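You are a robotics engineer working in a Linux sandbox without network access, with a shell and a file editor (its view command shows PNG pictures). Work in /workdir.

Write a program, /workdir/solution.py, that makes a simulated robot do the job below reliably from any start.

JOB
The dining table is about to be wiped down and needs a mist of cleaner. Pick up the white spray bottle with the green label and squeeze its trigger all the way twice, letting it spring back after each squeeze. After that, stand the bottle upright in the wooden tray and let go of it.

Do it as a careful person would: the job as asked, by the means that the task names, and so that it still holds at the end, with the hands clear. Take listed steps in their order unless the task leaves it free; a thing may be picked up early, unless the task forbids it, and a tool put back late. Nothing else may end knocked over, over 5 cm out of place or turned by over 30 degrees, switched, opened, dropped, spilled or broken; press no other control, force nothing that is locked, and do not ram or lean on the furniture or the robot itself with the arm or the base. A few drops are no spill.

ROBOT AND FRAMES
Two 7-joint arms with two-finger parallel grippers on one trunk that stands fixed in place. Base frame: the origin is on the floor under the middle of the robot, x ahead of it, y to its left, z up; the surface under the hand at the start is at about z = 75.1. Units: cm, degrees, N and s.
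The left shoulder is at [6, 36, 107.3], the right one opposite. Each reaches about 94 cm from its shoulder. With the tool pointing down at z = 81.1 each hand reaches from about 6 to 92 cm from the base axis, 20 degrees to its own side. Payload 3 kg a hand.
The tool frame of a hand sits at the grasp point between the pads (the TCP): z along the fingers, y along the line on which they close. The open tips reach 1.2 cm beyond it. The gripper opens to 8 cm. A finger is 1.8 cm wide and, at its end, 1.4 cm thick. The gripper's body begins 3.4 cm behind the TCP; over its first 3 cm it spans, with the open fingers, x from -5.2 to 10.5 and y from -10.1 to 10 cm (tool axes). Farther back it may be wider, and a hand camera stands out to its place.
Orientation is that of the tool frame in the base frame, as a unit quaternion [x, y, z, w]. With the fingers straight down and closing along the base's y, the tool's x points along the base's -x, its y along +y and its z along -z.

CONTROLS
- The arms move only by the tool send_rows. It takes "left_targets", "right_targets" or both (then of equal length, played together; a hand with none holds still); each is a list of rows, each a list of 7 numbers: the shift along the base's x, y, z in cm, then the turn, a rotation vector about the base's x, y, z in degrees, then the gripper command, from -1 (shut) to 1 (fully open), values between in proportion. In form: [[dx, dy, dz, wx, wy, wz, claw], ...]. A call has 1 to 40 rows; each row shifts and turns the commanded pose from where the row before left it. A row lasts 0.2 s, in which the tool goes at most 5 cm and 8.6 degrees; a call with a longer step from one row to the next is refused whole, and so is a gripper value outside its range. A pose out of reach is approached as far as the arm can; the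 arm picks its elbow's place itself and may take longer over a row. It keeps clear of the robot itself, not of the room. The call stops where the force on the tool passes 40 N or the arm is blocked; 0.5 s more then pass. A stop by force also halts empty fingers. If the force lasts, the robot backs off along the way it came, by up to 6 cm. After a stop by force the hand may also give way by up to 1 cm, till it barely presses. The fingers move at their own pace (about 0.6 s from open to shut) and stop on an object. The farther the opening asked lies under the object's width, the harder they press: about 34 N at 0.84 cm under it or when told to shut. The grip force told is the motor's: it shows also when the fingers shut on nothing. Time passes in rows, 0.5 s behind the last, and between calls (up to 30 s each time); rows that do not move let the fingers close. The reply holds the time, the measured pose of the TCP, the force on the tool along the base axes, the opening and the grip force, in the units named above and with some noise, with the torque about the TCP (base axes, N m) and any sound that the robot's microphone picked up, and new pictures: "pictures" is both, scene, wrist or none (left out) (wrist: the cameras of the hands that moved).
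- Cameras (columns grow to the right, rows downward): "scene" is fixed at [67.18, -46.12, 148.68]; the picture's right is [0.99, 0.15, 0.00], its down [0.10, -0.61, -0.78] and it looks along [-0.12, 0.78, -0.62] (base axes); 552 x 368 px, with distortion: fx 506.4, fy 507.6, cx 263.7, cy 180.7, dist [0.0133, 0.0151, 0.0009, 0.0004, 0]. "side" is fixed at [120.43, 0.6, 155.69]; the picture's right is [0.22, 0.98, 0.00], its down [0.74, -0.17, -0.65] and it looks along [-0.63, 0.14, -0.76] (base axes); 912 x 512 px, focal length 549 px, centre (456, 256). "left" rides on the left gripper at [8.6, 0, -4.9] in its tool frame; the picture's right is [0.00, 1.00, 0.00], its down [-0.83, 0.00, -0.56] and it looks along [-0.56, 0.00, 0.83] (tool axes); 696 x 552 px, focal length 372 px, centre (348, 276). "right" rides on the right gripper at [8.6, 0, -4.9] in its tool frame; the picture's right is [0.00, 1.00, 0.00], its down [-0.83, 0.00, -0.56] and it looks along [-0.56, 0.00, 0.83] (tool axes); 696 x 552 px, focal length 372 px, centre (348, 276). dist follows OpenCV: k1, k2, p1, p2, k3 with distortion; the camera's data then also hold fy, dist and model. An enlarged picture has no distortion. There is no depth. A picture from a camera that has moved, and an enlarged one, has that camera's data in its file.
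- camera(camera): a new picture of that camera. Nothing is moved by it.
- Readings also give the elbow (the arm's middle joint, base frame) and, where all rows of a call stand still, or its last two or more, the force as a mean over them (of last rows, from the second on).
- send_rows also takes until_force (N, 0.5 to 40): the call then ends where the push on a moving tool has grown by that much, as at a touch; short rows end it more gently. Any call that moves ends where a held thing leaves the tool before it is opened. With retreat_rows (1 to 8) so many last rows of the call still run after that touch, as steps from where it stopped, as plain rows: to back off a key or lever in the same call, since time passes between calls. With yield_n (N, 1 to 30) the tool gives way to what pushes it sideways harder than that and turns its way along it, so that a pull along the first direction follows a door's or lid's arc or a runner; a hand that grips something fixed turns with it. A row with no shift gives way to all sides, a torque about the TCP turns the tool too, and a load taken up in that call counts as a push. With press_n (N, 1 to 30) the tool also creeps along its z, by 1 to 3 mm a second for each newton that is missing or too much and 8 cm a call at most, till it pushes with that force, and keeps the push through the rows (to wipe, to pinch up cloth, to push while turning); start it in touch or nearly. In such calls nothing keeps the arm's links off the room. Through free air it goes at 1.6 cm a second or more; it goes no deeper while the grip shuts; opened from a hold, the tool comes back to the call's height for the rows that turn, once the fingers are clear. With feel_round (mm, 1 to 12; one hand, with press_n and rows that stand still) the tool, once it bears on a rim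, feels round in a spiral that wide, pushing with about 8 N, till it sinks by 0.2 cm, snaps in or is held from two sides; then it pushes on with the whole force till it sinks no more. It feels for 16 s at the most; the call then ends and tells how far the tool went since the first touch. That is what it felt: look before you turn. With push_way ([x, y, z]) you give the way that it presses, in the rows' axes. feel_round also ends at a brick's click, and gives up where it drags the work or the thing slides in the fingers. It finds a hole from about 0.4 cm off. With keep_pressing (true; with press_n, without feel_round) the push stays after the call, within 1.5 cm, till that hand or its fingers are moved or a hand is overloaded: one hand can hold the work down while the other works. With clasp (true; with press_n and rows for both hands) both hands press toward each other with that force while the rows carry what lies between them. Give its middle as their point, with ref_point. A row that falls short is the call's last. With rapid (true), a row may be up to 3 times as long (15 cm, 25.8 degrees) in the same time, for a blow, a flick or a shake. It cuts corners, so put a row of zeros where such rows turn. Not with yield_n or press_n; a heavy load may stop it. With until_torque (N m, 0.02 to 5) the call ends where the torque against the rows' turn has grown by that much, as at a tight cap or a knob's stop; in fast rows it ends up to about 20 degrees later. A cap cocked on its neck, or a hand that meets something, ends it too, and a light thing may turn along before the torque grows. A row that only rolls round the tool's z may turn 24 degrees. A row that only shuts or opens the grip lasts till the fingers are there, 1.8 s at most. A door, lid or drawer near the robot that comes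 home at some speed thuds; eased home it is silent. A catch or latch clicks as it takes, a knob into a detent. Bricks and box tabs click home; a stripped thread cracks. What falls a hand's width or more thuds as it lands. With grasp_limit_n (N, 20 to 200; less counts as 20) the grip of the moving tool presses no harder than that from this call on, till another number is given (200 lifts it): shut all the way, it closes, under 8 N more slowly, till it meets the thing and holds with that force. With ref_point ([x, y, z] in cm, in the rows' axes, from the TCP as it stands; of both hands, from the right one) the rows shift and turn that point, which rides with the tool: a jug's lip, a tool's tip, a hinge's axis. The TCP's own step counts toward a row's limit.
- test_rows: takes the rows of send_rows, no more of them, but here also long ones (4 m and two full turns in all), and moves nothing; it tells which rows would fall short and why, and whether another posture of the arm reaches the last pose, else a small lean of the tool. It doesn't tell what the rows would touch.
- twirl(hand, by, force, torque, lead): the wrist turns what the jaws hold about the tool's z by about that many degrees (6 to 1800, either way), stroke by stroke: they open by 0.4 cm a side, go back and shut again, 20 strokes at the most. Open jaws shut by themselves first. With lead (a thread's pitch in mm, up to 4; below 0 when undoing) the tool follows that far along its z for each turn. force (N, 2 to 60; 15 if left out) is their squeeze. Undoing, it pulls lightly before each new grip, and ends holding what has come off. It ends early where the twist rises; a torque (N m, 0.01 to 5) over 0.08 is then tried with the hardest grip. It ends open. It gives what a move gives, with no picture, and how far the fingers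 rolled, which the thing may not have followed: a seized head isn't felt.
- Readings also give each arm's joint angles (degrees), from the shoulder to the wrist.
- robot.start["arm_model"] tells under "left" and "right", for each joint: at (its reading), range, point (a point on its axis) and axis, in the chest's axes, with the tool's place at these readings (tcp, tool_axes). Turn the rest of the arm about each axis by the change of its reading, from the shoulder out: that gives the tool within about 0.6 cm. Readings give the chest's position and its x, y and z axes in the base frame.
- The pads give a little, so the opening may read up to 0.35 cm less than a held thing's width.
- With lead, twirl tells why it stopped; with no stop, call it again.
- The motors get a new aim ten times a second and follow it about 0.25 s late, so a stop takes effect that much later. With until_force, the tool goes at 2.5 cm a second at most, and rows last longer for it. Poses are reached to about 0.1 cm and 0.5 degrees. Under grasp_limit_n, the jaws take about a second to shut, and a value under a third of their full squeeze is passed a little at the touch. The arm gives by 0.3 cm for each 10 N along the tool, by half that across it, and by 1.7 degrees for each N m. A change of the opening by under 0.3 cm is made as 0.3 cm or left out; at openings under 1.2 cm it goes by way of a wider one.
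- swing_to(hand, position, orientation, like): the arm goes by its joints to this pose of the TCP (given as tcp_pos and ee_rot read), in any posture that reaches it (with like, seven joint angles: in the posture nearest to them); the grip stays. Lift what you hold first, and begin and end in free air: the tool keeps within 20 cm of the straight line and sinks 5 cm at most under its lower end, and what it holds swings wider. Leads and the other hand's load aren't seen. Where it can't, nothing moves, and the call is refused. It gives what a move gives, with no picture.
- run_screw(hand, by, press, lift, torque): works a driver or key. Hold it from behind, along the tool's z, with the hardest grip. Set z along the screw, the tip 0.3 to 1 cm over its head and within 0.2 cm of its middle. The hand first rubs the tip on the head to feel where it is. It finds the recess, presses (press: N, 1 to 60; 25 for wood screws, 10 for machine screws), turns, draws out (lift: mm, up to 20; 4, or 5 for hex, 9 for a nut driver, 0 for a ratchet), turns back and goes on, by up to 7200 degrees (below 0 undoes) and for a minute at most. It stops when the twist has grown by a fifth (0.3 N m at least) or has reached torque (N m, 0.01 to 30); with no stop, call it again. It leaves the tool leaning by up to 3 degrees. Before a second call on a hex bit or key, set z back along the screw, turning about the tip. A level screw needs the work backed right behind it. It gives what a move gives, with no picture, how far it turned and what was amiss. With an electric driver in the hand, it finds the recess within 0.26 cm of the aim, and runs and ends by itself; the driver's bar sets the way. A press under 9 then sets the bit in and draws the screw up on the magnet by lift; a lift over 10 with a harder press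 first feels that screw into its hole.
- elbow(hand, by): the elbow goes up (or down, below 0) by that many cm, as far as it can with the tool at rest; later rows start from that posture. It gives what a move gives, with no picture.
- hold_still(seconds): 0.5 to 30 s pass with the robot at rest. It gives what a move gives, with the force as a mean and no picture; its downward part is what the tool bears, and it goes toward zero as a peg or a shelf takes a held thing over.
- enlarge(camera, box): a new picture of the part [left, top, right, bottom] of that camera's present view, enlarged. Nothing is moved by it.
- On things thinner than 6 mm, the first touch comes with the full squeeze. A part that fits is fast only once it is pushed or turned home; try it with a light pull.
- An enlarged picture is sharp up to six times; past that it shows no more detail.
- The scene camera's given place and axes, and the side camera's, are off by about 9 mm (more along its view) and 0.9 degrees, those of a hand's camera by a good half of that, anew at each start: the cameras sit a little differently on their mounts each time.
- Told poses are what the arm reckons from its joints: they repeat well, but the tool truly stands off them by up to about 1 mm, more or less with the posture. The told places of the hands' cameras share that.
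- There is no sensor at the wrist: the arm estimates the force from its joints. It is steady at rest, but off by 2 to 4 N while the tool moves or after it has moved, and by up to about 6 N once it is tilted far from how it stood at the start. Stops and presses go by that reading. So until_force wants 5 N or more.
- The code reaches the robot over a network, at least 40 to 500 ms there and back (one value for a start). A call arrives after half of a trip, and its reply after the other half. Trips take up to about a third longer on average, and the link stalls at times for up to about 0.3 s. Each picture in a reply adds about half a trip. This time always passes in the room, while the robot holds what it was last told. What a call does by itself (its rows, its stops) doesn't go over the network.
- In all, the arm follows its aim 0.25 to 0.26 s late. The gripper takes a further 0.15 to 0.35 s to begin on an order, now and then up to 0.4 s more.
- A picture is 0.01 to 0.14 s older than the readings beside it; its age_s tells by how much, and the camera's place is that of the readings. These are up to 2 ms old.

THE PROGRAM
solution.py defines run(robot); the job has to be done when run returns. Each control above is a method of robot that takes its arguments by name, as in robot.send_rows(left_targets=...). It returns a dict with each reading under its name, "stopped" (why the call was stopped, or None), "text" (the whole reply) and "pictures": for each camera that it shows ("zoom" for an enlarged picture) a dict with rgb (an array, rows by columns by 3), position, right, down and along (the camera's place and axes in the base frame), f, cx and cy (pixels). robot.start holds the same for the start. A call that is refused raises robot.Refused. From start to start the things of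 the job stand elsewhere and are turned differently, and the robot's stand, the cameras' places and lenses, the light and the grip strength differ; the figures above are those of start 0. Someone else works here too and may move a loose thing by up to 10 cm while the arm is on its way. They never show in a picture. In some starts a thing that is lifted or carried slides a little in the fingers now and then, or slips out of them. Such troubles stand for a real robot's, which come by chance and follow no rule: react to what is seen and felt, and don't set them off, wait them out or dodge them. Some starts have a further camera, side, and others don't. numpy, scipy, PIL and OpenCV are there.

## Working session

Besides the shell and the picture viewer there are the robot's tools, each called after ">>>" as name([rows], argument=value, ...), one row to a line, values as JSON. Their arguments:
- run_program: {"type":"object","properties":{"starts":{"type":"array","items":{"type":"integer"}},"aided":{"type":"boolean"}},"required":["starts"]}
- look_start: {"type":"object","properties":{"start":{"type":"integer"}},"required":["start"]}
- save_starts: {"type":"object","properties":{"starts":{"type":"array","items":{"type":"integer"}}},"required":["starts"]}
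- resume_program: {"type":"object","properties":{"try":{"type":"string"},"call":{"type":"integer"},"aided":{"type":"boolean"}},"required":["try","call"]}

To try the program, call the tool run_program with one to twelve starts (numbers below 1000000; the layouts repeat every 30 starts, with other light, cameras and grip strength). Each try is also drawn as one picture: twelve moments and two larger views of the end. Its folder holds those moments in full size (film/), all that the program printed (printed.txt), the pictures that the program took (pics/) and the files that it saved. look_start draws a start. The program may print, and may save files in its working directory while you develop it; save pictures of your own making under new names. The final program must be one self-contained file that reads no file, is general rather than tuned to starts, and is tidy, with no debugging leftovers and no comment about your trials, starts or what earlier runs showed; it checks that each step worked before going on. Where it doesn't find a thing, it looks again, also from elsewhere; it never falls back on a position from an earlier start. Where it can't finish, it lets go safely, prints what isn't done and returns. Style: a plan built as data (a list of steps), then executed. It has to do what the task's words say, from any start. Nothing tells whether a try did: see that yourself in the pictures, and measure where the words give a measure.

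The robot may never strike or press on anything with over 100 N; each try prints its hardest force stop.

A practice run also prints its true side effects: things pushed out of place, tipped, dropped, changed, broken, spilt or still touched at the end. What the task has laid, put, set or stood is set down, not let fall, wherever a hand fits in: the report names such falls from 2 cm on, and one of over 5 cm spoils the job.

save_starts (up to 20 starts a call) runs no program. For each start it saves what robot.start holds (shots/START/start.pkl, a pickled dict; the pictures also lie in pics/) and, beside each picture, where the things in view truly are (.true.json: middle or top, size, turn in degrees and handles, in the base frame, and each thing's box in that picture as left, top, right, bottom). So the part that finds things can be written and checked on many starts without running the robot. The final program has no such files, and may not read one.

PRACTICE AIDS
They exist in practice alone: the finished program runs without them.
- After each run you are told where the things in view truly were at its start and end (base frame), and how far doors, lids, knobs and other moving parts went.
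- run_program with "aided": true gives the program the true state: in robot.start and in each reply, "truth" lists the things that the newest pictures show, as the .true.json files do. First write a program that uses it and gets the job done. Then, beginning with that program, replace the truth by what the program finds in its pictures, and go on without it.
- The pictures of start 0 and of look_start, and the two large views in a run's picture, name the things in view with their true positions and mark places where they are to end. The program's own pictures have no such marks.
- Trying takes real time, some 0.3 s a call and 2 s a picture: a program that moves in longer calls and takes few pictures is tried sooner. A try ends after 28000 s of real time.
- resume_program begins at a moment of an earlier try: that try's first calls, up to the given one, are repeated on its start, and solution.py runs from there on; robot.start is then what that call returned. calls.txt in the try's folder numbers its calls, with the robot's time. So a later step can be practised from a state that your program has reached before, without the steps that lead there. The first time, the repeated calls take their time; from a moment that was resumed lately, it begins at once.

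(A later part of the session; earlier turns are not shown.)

View /tmp/a.png

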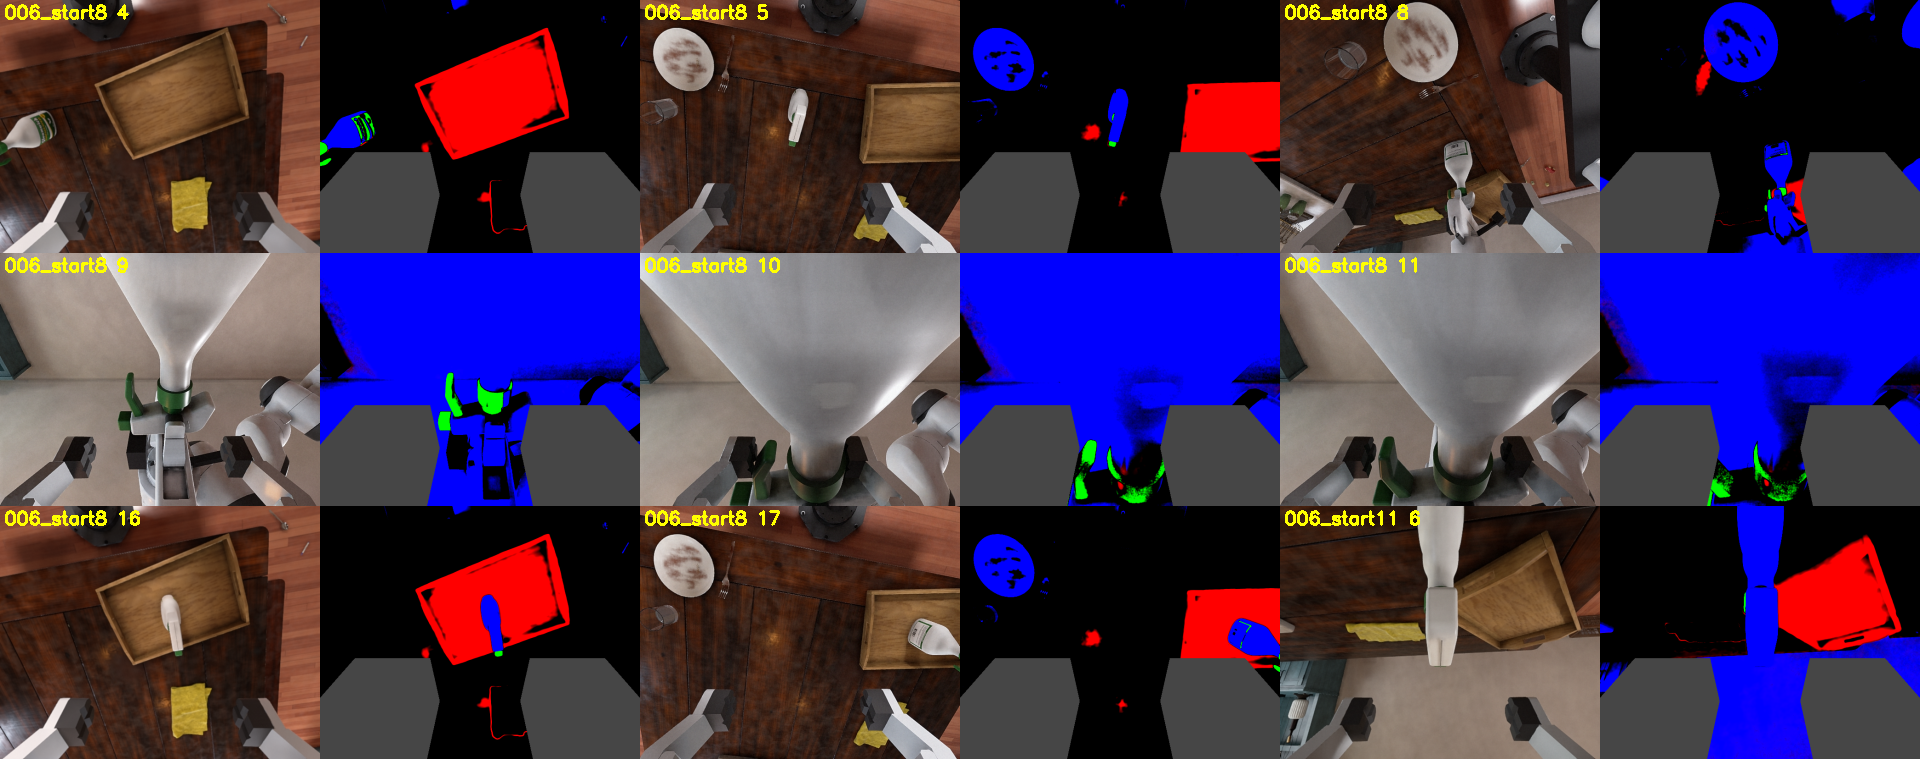

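```bash
cd /workdir; ls; ls runs; cat src/a_view.py
```

```text
build.py
dev
pics
runs
shots
solution.py
src
start0
003_start5
004_start0
005_start1
005_start2
005_start4
005_start5
005_start6
005_start7
006_start11
006_start13
006_start3
006_start8
import itertools

import cv2
import numpy as np
from scipy.optimize import least_squares
from scipy.spatial.transform import Rotation

UP = np.array([0.0, 0.0, 1.0])
SIDE = {"left": 1, "right": -1}
OTHER = {"left": "right", "right": "left"}
TABLE_Z = 75.1


def wrap(angle):
    return (angle + 180.0) % 360.0 - 180.0


def turn(axis, angle):
    """Rotation matrix about the base axis 'x', 'y' or 'z'."""
    c, s = np.cos(np.radians(angle)), np.sin(np.radians(angle))
    about_z = np.array([[c, -s, 0], [s, c, 0], [0, 0, 1]])
    return np.roll(about_z, "zxy".index(axis), axis=(0, 1))


def bearing(vector):
    return float(np.degrees(np.arctan2(vector[1], vector[0])))


def box(xs, ys, zs):
    return np.array(list(itertools.product(xs, ys, zs)), float)


def ramp(value, low, high):
    """Goes from -1 at low to +1 at high."""
    return np.clip((2 * value - low - high) / (high - low), -1, 1)


def fill_hull(image, pixels, value):
    corners = np.round(np.clip(pixels, -2e4, 2e4) * 16).astype(np.int32)
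    cv2.fillConvexPoly(image, cv2.convexHull(corners), value, shift=4)


def colour_evidence(rgb):
    """How much each pixel (-1 to 1) looks like the bottle's white, its green, its label, and the tray."""
    def hsv(blur):
        r, g, b = cv2.split(cv2.GaussianBlur(rgb.astype(np.float32), None, blur))
        value = np.maximum(np.maximum(r, g), b)
        saturation = (value - np.minimum(np.minimum(r, g), b)) / (value + 5)
        return np.degrees(np.arctan2(1.732 * (g - b), 2 * r - g - b)), saturation, value

    hue, saturation, value = hsv(0.8)
    white = np.minimum(-ramp(saturation, 0.22, 0.38), ramp(value, 65, 115))
    green = np.minimum(-ramp(np.abs(hue - 115), 40, 65), ramp(saturation * value / (value + 10), 0.12, 0.26))
    label = np.maximum(np.maximum(white, green), np.minimum(ramp(hue, 30, 45), 0))
    hue, saturation, value = hsv(2.0)
    tan = np.minimum(np.minimum(ramp(hue, 20, 25), -ramp(hue, 37, 42)), ramp(value, 40, 75))
    return white, green, label, tan * np.clip(ramp(saturation, -0.05, 0.45), 0, 1)


def climb(score, steps, rounds):
    """Pattern search from zero for the highest score; steps of 0 stay fixed."""
    x = np.zeros(len(steps))
    best = score(x)
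    moves = np.diag(steps)[np.flatnonzero(steps)]
    slants = [(a + sign * b) * 0.7 for a, b in itertools.combinations(moves, 2) for sign in (1, -1)]
    for scale in 0.5 ** np.arange(rounds):
        for _ in range(12):
            before = best
            for move, sign in itertools.product([*moves, *slants], (scale, -scale)):
                trial = score(x + sign * move)
                if trial > best:
                    best, x = trial, x + sign * move
            if best <= before:
                break
    return x


class View:
    """A picture from a hand camera, with its place and its colour classes."""

    def __init__(self, hand, picture, fingers):
        self.hand = hand
        self.rgb = np.ascontiguousarray(picture["rgb"], dtype=np.uint8)
        self.focal = picture["f"]
        self.centre = np.array([picture["cx"], picture["cy"]]) - 0.5
        self.told_axes = np.array([picture[k] for k in ("right", "down", "along")])
        self.told_position = np.array(picture["position"], float)
        self.remount(np.zeros(6))
        self.clear = np.ones(self.rgb.shape[:2], np.uint8)
        for finger in fingers:
            fill_hull(self.clear, self.project(finger), 0)
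        self.white, self.green, self.label, self.tan = (
            (evidence * self.clear).astype(np.float32) for evidence in colour_evidence(self.rgb))

    def remount(self, error):
        """Applies the camera's mounting error: shift (cm) and turn (degrees)."""
        self.position = self.told_position + error[:3] @ self.told_axes
        self.axes = Rotation.from_rotvec(error[3:], degrees=True).as_matrix() @ self.told_axes

    def project(self, points):
        local = (points - self.position) @ self.axes.T
        return self.centre + self.focal * local[..., :2] / np.maximum(local[..., 2:], 0.3)

    def cast(self, pixels, z):
        """The points at height z that these pixels look at."""
        rays = (pixels - self.centre) / self.focal @ self.axes[:2] + self.axes[2]
        return self.position + rays * (z - self.position[2]) / np.minimum(rays[..., 2:], -1e-3)

    def sample(self, image, points):
        pixels = np.clip(self.project(points), -9, 9999).astype(np.float32)
        return cv2.remap(image, pixels, None, cv2.INTER_LINEAR)


def plane_grid(z, cell):
    xs, ys = np.arange(20, 125, cell), np.arange(-75, 75, cell)
    return np.stack(np.meshgrid(xs, ys, [z], indexing="ij"), -1)[:, :, 0]


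def grain_matches(views):
    """Pairs of pixels that show the same spot of the table top in two views."""
    cell, half, slack = 0.16, 14, 20
    grid = plane_grid(TABLE_Z, cell)
    span = half + slack
    tops, usable = [], []
    for view in views:
        grey = np.log(view.rgb.astype(np.float32) @ np.float32([0.5, 0.35, 0.15]) + 10)
        top = view.sample(grey, grid)
        tops.append(np.tanh(6 * (cv2.GaussianBlur(top, None, 1.0) - cv2.GaussianBlur(top, None, 4.0))))
        usable.append(cv2.erode(view.sample(view.clear, grid), np.ones((2 * half + 9,) * 2, np.uint8)))
    inner = np.zeros_like(usable[0])
    inner[span:-span, span:-span] = 1
    for i, j in itertools.combinations(range(len(views)), 2):
        spots = cv2.goodFeaturesToTrack(tops[i], 400, 0.01, half, mask=usable[i] & usable[j] & inner, blockSize=17)
        here, there = [], []
        for u, v in [] if spots is None else spots[:, 0].astype(int):
            patch = tops[i][v - half:v + half + 1, u - half:u + half + 1]
            area = tops[j][v - span:v + span + 1, u - span:u + span + 1]
            fit = cv2.matchTemplate(area, patch, cv2.TM_CCOEFF_NORMED)
            _, best, _, (c, r) = cv2.minMaxLoc(fit)
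            if best < 0.65 or not (0 < r < 2 * slack and 0 < c < 2 * slack):
                continue
            before, after = fit[[r - 1, r], [c, c - 1]], fit[[r + 1, r], [c, c + 1]]
            shift = np.array([r, c]) - slack + (after - before) / (2 * (2 * best - before - after) + 1e-9)
            here.append(grid[v, u])
            there.append(grid[v, u] + cell * np.append(shift, 0))
        if here:
            yield views[i], views[i].project(np.array(here)), views[j], views[j].project(np.array(there))


def calibrate(views):
    """From the wood grain: both cameras' mounting errors, the table's height and the x of its near edge."""
    matches = list(grain_matches(views))
    spread = np.array(([0.4] * 3 + [0.4] * 3) * 2 + [0.3])

    def misfit(x, tolerance):
        for view in views:
            view.remount(x[:6] if view.hand == "left" else x[6:12])
        parts = [x / spread]
        for a, in_a, b, in_b in matches:
            gap = (a.cast(in_a, TABLE_Z + x[12]) - b.cast(in_b, TABLE_Z + x[12]))[:, :2]
            size = np.sum(gap ** 2, axis=1, keepdims=True)
            parts.append((0.7 * gap / np.sqrt(size + tolerance ** 2)).ravel())
        return np.concatenate(parts)

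    x = np.zeros(13)
    for tolerance in (1.0, 0.4, 0.15, 0.08):
        x = least_squares(misfit, x, args=(tolerance,), max_nfev=25).x
    agree = np.linalg.norm(misfit(x, 0.1)[13:].reshape(-1, 2), axis=1) < 0.5
    if agree.sum() < 100:
        return None
    spots = np.vstack([a.cast(in_a, TABLE_Z + x[12]) for a, in_a, _, _ in matches])[agree]
    return {"left": x[:6], "right": x[6:12]}, TABLE_Z + x[12], np.percentile(spots[:, 0], 2)
```

```bash
cd /workdir; cat src/b_bottle.py
```

```text
from a_view import *
from dataclasses import dataclass, replace
# ---------------------------------------------------------------- the bottle and the tray


def loft(sections, power=2.0):
    """Points on a stack of oval sections, each given as (height, half length, half width)."""
    t = np.linspace(0, 2 * np.pi, 20, endpoint=False)
    c, s = (np.sign(v) * np.abs(v) ** (2 / power) for v in (np.cos(t), np.sin(t)))
    return np.vstack([np.c_[a * c, b * s, np.full_like(t, z)] for z, a, b in sections])


def slab(outline, half_width):
    return np.array([(x, y, z) for x, z in outline for y in (-half_width, half_width)])


# The bottle as convex parts: origin in the middle of its foot, x along the nozzle, z up.
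WHITE, GREEN, LABEL = 1, 2, 3
TRIGGER_PARTS = [
    (GREEN, slab([(3.1, 24.45), (3.85, 24.7), (4.55, 22.0), (3.92, 22.0)], 0.68)),
    (GREEN, slab([(3.92, 22.0), (4.55, 22.0), (4.28, 20.25), (3.82, 20.25)], 0.68)),
]
BOTTLE_PARTS = [
    (LABEL, loft([(0, 4.6, 2.45), (0.7, 5.1, 2.85), (8, 5.15, 2.88)], 2.6)),
    (WHITE, loft([(8, 5.15, 2.88), (10.3, 5.1, 2.82), (12, 4.7, 2.7), (14, 3.65, 2.27), (16.5, 2.15, 1.62)], 2.4)),
    (WHITE, loft([(16.5, 2.15, 1.62), (18.2, 1.35, 1.3)])),
    (WHITE, loft([(18.2, 1.3, 1.3), (20.9, 1.3, 1.3)])),
    (GREEN, loft([(20.9, 1.55, 1.55), (22.7, 1.55, 1.55)])),
    (GREEN, loft([(22.7, 1.03, 1.03), (23.8, 1.03, 1.03)])),
    (WHITE, slab([(-3.8, 23.0), (-3.2, 22.6), (-1.6, 23.7), (-3.15, 25.7)], 1.2)),
    (WHITE, slab([(-1.6, 23.8), (1.3, 23.9), (4.28, 24.9), (4.28, 26.85), (-2.5, 26.55), (-3.15, 25.7)], 1.18)),
    (GREEN, slab([(4.3, 25.2), (5.58, 25.2), (5.58, 26.65), (4.3, 26.65)], 0.72)),
    *TRIGGER_PARTS,
]
BOTTLE_POINTS = np.vstack([points for _, points in BOTTLE_PARTS])
PART_SPLITS = np.cumsum([len(points) for _, points in BOTTLE_PARTS])[:-1]
PART_BOUNDS = np.array([(points.min(0), points.max(0)) for _, points in BOTTLE_PARTS])
TRIGGER_POINTS = slice(PART_SPLITS[-len(TRIGGER_PARTS)], None)
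TRIGGER_PIVOT = np.array([3.25, 0, 24.8])
COLLAR = np.array([0, 0, 21.8])
GREEN_MIDDLES = np.array([COLLAR, (5.0, 0, 25.9), (0, 0, 5.0)])
FOOTPRINT = loft([(0, 5.2, 2.9)], 2.6)

TRAY_HALF = np.array([23.0, 15.5])
TRAY_WALL, TRAY_FLOOR, TRAY_TOP = 1.3, 0.9, 6.2
TRAY_POINTS = np.vstack([box((-23, 23), (-15.5, 15.5), (0, 4.6)), box((-23, 23), (-6, 6), [TRAY_TOP])])


@dataclass(frozen=True, eq=False)
class Bottle:
    foot: np.ndarray
    axes: np.ndarray
    pull: float = 0.0  # degrees by which the trigger is drawn in

    @staticmethod
    def standing(foot, heading):
        return Bottle(np.array(foot, float), turn("z", heading))

    @property
    def heading(self):
        return bearing(self.axes[:, 0])

    @property
    def tilt(self):
        return float(np.degrees(np.arccos(np.clip(self.axes[2, 2], -1, 1))))

    def point(self, local):
        return self.foot + np.asarray(local) @ self.axes.T

    def nudged(self, change):
        """Shifted along and turned about its own axes at the collar, and the trigger moved."""
        axes = self.axes @ turn("x", change[3]) @ turn("y", change[4]) @ turn("z", change[5])
        return Bottle(self.point(COLLAR + change[:3]) - axes @ COLLAR, axes, self.pull + change[6])

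    def draw(self, view):
        """The colour class that the bottle would give each pixel, and that window of the picture."""
        local = BOTTLE_POINTS.copy()
        local[TRIGGER_POINTS] = TRIGGER_PIVOT + (local[TRIGGER_POINTS] - TRIGGER_PIVOT) @ turn("y", self.pull).T
        pixels = view.project(self.point(local))
        low = np.maximum(pixels.min(0), 0).astype(int)
        size = np.maximum(np.minimum(pixels.max(0) + 2, view.clear.shape[::-1]).astype(int) - low, 0)
        classes = np.zeros(size[::-1], np.uint8)
        if classes.size:
            eye = (view.position - self.foot) @ self.axes
            distances = np.linalg.norm(np.clip(eye, PART_BOUNDS[:, 0], PART_BOUNDS[:, 1]) - eye, axis=1)
            parts = np.split(pixels - low, PART_SPLITS)
            for i in np.argsort(-distances):
                fill_hull(classes, parts[i], BOTTLE_PARTS[i][0])
        return classes, (slice(low[1], low[1] + size[1]), slice(low[0], low[0] + size[0]))

    def support(self, views):
        """For white, green and label: the summed colour evidence and the area in sight, in square cm."""
        evidence, area = np.zeros(3), np.zeros(3)
        for view in views:
            classes, window = self.draw(view)
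            if not classes.size:
                continue
            classes *= view.clear[window]
            for i, image in enumerate((view.white, view.green, view.label)):
                mask = (classes == i + 1).view(np.uint8)
                count = cv2.countNonZero(mask)
                area[i] += count
                evidence[i] += count * cv2.mean(image[window], mask)[0]
        return evidence, area

    def match(self, views):
        """How well the pictures bear this pose out: near 1 for the real bottle."""
        evidence, area = self.support(views)
        return min((evidence[0] + evidence[2]) / (area[0] + area[2] + 300), evidence[1] / (area[1] + 25) + 0.15)

    def fitted(self, views, steps, rounds=5, weights=(1, 3, 0.7)):
        return self.nudged(climb(lambda x: self.nudged(x).support(views)[0] @ weights, steps, rounds))


STANDING_STEPS = (1, 1, 0, 0, 0, 10, 0)
FALLEN_STEPS = (1, 0, 1, 0, 6, 0, 0)
FREE_STEPS = (0.5, 0.5, 0.5, 4, 4, 12, 0)


def bottle_guesses(view, z, fallen):
    """Poses that would put a green part of the bottle on one of the picture's green spots."""
    _, _, stats, middles = cv2.connectedComponentsWithStats((view.green > 0.3).astype(np.uint8))
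    spots = [middles[i] for i in 1 + np.argsort(-stats[1:, 4]) if stats[i, 4] >= 15]
    kept = []
    for spot in spots:
        if np.linalg.norm(view.cast(spot, z + 20) - view.position) < 90 and all(
                np.linalg.norm(spot - other) > 12 for other in kept):
            kept.append(spot)
    for spot in kept[:8]:
        if fallen:
            for part, heading, roll in itertools.product(GREEN_MIDDLES[:2], range(0, 360, 15), (90, -90)):
                axes = turn("z", heading) @ turn("x", roll)
                yield Bottle(view.cast(spot, z + 2.9) - axes @ part, axes)
        else:
            for part, heading in itertools.product(GREEN_MIDDLES, range(0, 360, 20)):
                yield Bottle.standing(view.cast(spot, z + part[2]) - turn("z", heading) @ part, heading)


def find_bottle(views, z):
    """The bottle, standing at height z or fallen over, or None."""
    def score(bottle, seen_in):
        return bottle.support(seen_in)[0] @ (1, 3, 0.7)

    found = []
    for fallen, steps in ((False, STANDING_STEPS), (True, FALLEN_STEPS)):
        rough = []
        for view in views:
            guesses = [guess for guess in bottle_guesses(view, z, fallen) if np.linalg.norm(guess.foot[:2]) < 120]
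            guesses.sort(key=lambda guess: -score(guess, [view]))
            rough += [guess.fitted([view], steps, 2) for guess in guesses[:4]]
        if not rough:
            continue
        best = max(rough, key=lambda bottle: score(bottle, views)).fitted(views, steps)
        if not fallen and best.match(views) > 0.8:
            return best
        found.append(best.fitted(views, FREE_STEPS, 4) if fallen else best)
    found = [b for b in found if b.match(views) > 0.7 and -1.5 < b.point(BOTTLE_POINTS)[:, 2].min() - z < 2.5]
    return max(found, key=lambda bottle: score(bottle, views), default=None)


@dataclass(frozen=True, eq=False)
class Tray:
    middle: np.ndarray
    heading: float

    def distance(self, points):
        """How far these points lie outside the tray, seen from above; negative inside."""
        beyond = np.abs(((points - self.middle) @ turn("z", self.heading))[..., :2]) - TRAY_HALF
        return np.linalg.norm(np.maximum(beyond, 0), axis=-1) + np.minimum(beyond.max(-1), 0)

    def nudged(self, change):
        return Tray(self.middle + turn("z", self.heading) @ (change[0], change[1], 0), self.heading + change[2])

    def support(self, views):
        """The summed colour evidence within its outline, and the number of pixels there."""
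        evidence = area = 0
        for view in views:
            mask = np.zeros_like(view.clear)
            fill_hull(mask, view.project(self.middle + TRAY_POINTS @ turn("z", self.heading).T), 1)
            count = cv2.countNonZero(mask)
            evidence, area = evidence + count * cv2.mean(view.tan, mask)[0], area + count
        return evidence, area


def find_tray(views, z):
    """The tray on a table at height z, or None."""
    grid = plane_grid(z + 2.5, 1.0)
    tops = np.array([view.sample(view.tan, grid) for view in views])
    top = tops.sum(0) / np.maximum(np.abs(tops).sum(0), 1)
    offsets = box(range(-28, 29), range(-28, 29), [0]).reshape(57, 57, 3)
    fits = []
    for heading in range(0, 180, 4):
        shape = (Tray(np.zeros(3), heading).distance(offsets) < 0).astype(np.float32)
        _, cover, _, (c, r) = cv2.minMaxLoc(cv2.filter2D(top, -1, shape / shape.sum(), borderType=cv2.BORDER_CONSTANT))
        fits.append((cover, Tray(np.append(grid[r, c, :2], z), heading)))
    cover, rough = max(fits, key=lambda fit: fit[0])
    find_tray.cover = cover  # DEV
    if cover < 0.45:
        return None
    return rough.nudged(climb(lambda x: rough.nudged(x).support(views)[0], (1.5, 1.5, 3), 3))
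```

```bash
cd /workdir; cat src/c_arms.py; cat src/z_dev.py; cat build.py
```

```text
from b_bottle import *
# ---------------------------------------------------------------- the arms
# A hand's pose is [x, y, z, yaw, lean]. At yaw = lean = 0 the fingers point down and the camera is on the
# robot's side; lean raises the fingers about their closing line, till at 90 they point level along the yaw.

OPEN, SHUT = 8.0, 0.0
TRAVEL, CARRY, CREEP = (4.8, 8.2), (2.6, 6.0), (0.45, 2.0)  # the most cm and degrees in one row


class Setback(Exception):
    """A step did not work; the rest of the job is planned anew from what the cameras show."""


def tool_axes(pose):
    return turn("z", pose[3]) @ turn("y", -pose[4]) @ np.diag([-1.0, 1.0, -1.0])


def shifted(pose, shift):
    return pose + np.append(shift, (0, 0))


def backed(pose, distance):
    return shifted(pose, -distance * tool_axes(pose)[:, 2])


def shoulder(hand):
    return np.array([6.0, 36.0 * SIDE[hand], 107.3])


def middle_yaw(hand, position):
    """The yaw at which the wrist's last joint is in the middle of its range."""
    return bearing(position - shoulder(hand)) - 45 * SIDE[hand]


def in_reach(hand, pose):
    """A quick estimate from the arm's stretch and the range of its last joint."""
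    along = tool_axes(pose)[:, 2]
    flange = pose[:3] - 20.7 * along - shoulder(hand)
    stretch = np.hypot(flange @ along, np.linalg.norm(flange - (flange @ along) * along) - 8.8)
    return 28 < stretch < 70.5 and abs(pose[3] - middle_yaw(hand, pose[:3])) < 150


def ready_pose(hand):
    """Off to the hand's own side, with its camera on the middle of the table."""
    return np.array([48.0, 54.0 * SIDE[hand], 122.0, -62.0 * SIDE[hand], 5.0])


class Arms:
    """Moves the hands along poses and takes pictures with their cameras."""

    def __init__(self, robot):
        self.robot = robot
        self.state = robot.start
        self.opening = {hand: OPEN for hand in SIDE}
        self.mounts = {hand: np.zeros(6) for hand in SIDE}

    def gap(self, hand):
        return self.state[hand + "_finger_gap"]

    def frame(self, hand):
        return np.array(self.state[hand + "_tcp_pos"]), Rotation.from_quat(self.state[hand + "_ee_rot"]).as_matrix()

    def pose(self, hand):
        position, axes = self.frame(hand)
        about = bearing(position - shoulder(hand)) + SIDE[hand] * self.state[hand + "_joint angles"][6]
        yaw = about + wrap(bearing(axes[:, 1]) - 90 - about)
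        along = axes[:, 2] @ turn("z", yaw)
        return np.array([*position, yaw, np.degrees(np.arctan2(along[0], -along[2]))])

    def is_at(self, hand, pose):
        miss = self.pose(hand) - pose
        return np.linalg.norm(miss[:3]) < 1.0 and np.abs(wrap(miss[3:])).max() < 4

    def rows(self, hand, way, pace):
        """Rows through these poses that start and end gently."""
        poses = np.array([self.pose(hand), *way])
        legs = np.diff(poses, axis=0)
        lengths = np.maximum(np.linalg.norm(legs[:, :3], axis=1) / pace[0], np.linalg.norm(legs[:, 3:], axis=1) / pace[1])
        marks = np.append(0, np.cumsum(lengths + 1e-6))
        count = int(np.ceil(marks[-1])) + 2
        strides = np.minimum(np.minimum(np.arange(count), np.arange(count)[::-1]) + 1, 3)
        position, axes = self.frame(hand)
        rows = []
        for mark in np.cumsum(strides) / strides.sum() * marks[-1]:
            pose = np.array([np.interp(mark, marks, column) for column in poses.T])
            spin = Rotation.from_matrix(tool_axes(pose) @ axes.T).as_rotvec(degrees=True)
            spin *= 8.5 / max(np.linalg.norm(spin), 8.5)
            rows.append([*(pose[:3] - position).tolist(), *spin.tolist(), self.claw(hand)])
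            position, axes = pose[:3], Rotation.from_rotvec(spin, degrees=True).as_matrix() @ axes
        return rows

    def claw(self, hand):
        return 2 * self.opening[hand] / OPEN - 1

    def rest(self, hand, count):
        return [[0.0] * 6 + [self.claw(hand)]] * count

    def play(self, rows, **options):
        """Plays each hand's rows together; tells why they were stopped, if they were."""
        count = max(map(len, rows.values()))
        for first in range(0, count, 40):
            targets = {hand + "_targets": (own + self.rest(hand, count - len(own)))[first:first + 40]
                       for hand, own in rows.items()}
            self.state = self.robot.send_rows(**targets, **options)
            if self.state["stopped"]:
                break
        return self.state["stopped"]

    def move(self, ways, pace=TRAVEL, **options):
        """Takes each hand along its way, and makes sure that it got there."""
        stopped = self.play({hand: self.rows(hand, way, pace) for hand, way in ways.items()}, **options)
        for hand, way in ways.items():
            if not stopped and not self.is_at(hand, way[-1]):
                stopped = self.play({hand: self.rest(hand, 3)})
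            if not self.is_at(hand, way[-1]):
                raise Setback(stopped or f"the {hand} hand fell short of its aim")

    def feel(self, hand, pose, force):
        """Creeps toward the pose; tells whether a touch ended the move."""
        return bool(self.play({hand: self.rows(hand, [pose], CREEP)}, until_force=force))

    def can_follow(self, hand, way):
        reply = self.robot.test_rows(**{hand + "_targets": self.rows(hand, way, (20, 25))[:40]})
        return "fall short" not in reply["text"]

    def set_fingers(self, hand, opening):
        self.opening[hand] = opening
        if self.play({hand: self.rest(hand, 1)}) or self.gap(hand) < opening - 0.3:
            self.play({hand: self.rest(hand, 2)})

    def look(self, hand):
        position, axes = self.frame(hand)
        half = self.gap(hand) / 2
        fingers = [position + box((-1.8, 1.8), (s * (half - 0.9), s * (half + 2.8)), (-4, 2)) @ axes.T for s in (1, -1)]
        view = View(hand, self.robot.camera(camera=hand)["pictures"][hand], fingers)
        view.remount(self.mounts[hand])
        return view


@dataclass(frozen=True, eq=False)
class Grip:
    """How a hand holds the upright bottle."""
    hand: str
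    at: np.ndarray  # the grasp point in the bottle's frame
    twist: float  # the hand's yaw less the bottle's heading
    lean: float
    opening: float = OPEN

    def pose(self, foot, heading):
        position = foot + turn("z", heading) @ self.at
        middle = middle_yaw(self.hand, position)
        return np.array([*position, middle + wrap(heading + self.twist - middle), self.lean])

    def bottle(self, pose):
        """Where the bottle is while the hand has this pose."""
        axes = turn("z", pose[3]) @ turn("y", self.lean - pose[4]) @ turn("z", -self.twist)
        return Bottle(pose[:3] - axes @ self.at, axes)

    def reaches(self, foot, heading):
        return in_reach(self.hand, self.pose(foot, heading))


def head_grip(hand, twist, lean):
    """From above, on the flat sides of the spray head: this leaves the trigger free."""
    return Grip(hand, np.array([0, 0, 25.0 + abs(lean) / 45]), twist, lean)


def neck_grip(hand, twist, lean):
    """From the side, under the collar, with the fingers only half open so that they miss the trigger."""
    return Grip(hand, np.array([0, 0, 19.3]), twist, lean, 4.8)


# ---- DEV hooks
import json, time, traceback
_LOG = open("log.txt", "w")
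def log(*a):
    print(*a, file=_LOG, flush=True)
def _r(a, n=1):
    return np.round(np.asarray(a, float), n).tolist()
def _truth(reply):
    out = ""
    for t in reply.get("truth") or []:
        if t["name"] == "spray bottle": out += f" B{t['centre']} h{wrap(t['yaw'] + 180):.0f} t{t['tilt']}"
        if t["name"] == "spray bottle trigger": out += f" trig {t['now']}"
        if t["name"] == "wooden tray": out += f" T{t['centre'][:2]} {t['yaw']:.0f}"
    return out
class _Spy:
    def __init__(self, robot):
        self._r = robot; self.start = robot.start; self.Refused = robot.Refused
    def __getattr__(self, name):
        def call(**k):
            try:
                r = getattr(self._r, name)(**k)
            except self._r.Refused as e:
                log("   REFUSED", name, e); raise
            if name == "camera": log("   PIC", k["camera"], _truth(r))
            elif name == "test_rows": log("   TEST", list(k)[0], r["text"][:200])
            else:
                hands = [h for h in SIDE if h + "_targets" in k or k.get("hand") == h]
                ex = [l[:90] for l in r["text"].split("\n") if not l.startswith(("left_", "right_", "chest", "clock")) and "joints allow" not in l]
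                log("  ", r["clock"], name[:5], *[f"{h[0]}{_r(r[h + '_tcp_pos'])} n{len(k.get(h + '_targets', []))} q{[round(v) for v in r[h + '_joint angles']]}" for h in hands],
                    "F", _r(r["left_force"], 0), _r(r["right_force"], 0), "gap", r["left_finger_gap"], r["right_finger_gap"], "g", round(r["left_grip_force"]), round(r["right_grip_force"]), _truth(r).split(" T[")[0], *ex)
            return r
        return call
def _show(v):
    if isinstance(v, Bottle): return f"Bottle(mid {_r(v.point((0, 0, 13.5)), 2)} h{v.heading:.1f} t{v.tilt:.1f})"
    if isinstance(v, Tray): return f"Tray({_r(v.middle[:2])} {v.heading:.0f})"
    if isinstance(v, Grip): return f"Grip({v.hand} {_r(v.at, 2)} tw{v.twist:.0f} lean{v.lean:.1f})"
    if isinstance(v, (tuple, list)): return "(" + ", ".join(map(_show, v)) + ")"
    if isinstance(v, (np.ndarray, float)): return str(_r(v))
    if isinstance(v, View): return v.hand
    return str(v)
def _wrap(name):
    f = getattr(Job, name)
    def g(self, *a):
        log(">", name, _show(a))
        try:
            r = f(self, *a)
        except Setback as e:
            log("< SETBACK", name, e); raise
        extra = {"look_around": lambda: (self.bottle, self.tray, self.table_z, self.edge_x, len(self.clutter)), "pick_up": lambda: self.bottle,
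                 "watch_tray": lambda: (self.tray, round(find_tray.cover * 100)), "measure_hang": lambda: self.grip}.get(name)
        if r is not None or extra: log("<", name, _show(r), _show(extra()) if extra else "")
        return r
    setattr(Job, name, g)
for _n in "look_around watch_tray measure_hang trigger_pull pick_up carry set_down stand_up reach_for_trigger squeeze leave_trigger make_safe".split():
    if hasattr(Job, _n): _wrap(_n)
_match = Bottle.match
def _m(self, views):
    r = _match(self, views); log("   match", round(r, 2), _show(self)); return r
Bottle.match = _m
_run = run
def run(robot):
    try:
        _run(_Spy(robot))
    except Exception:
        log(traceback.format_exc()); raise
import sys,re
dev=sys.argv[1:]
out=''
import os
if os.path.exists('/workdir/src/head.txt'): out=open('/workdir/src/head.txt').read()
for i,f in enumerate(('a_view','b_bottle','c_arms','d_job')):
    s=open(f'/workdir/src/{f}.py').read()
    s=re.sub(r'^from [abc]_\w+ import \*\n','',s,flags=re.M).replace('from dataclasses import dataclass, replace\n','')
    if i==0: s=s.replace('import itertools\n','import itertools\nfrom dataclasses import dataclass, replace\n',1)
    out+=('\n\n' if i else '')+s
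if dev:
    for f in dev: out+=open(f'/workdir/src/{f}.py').read()
else: out=''.join(l for l in out.splitlines(True) if '# DEV' not in l)
open('/workdir/solution.py','w').write(out); compile(out,'s','exec')
```

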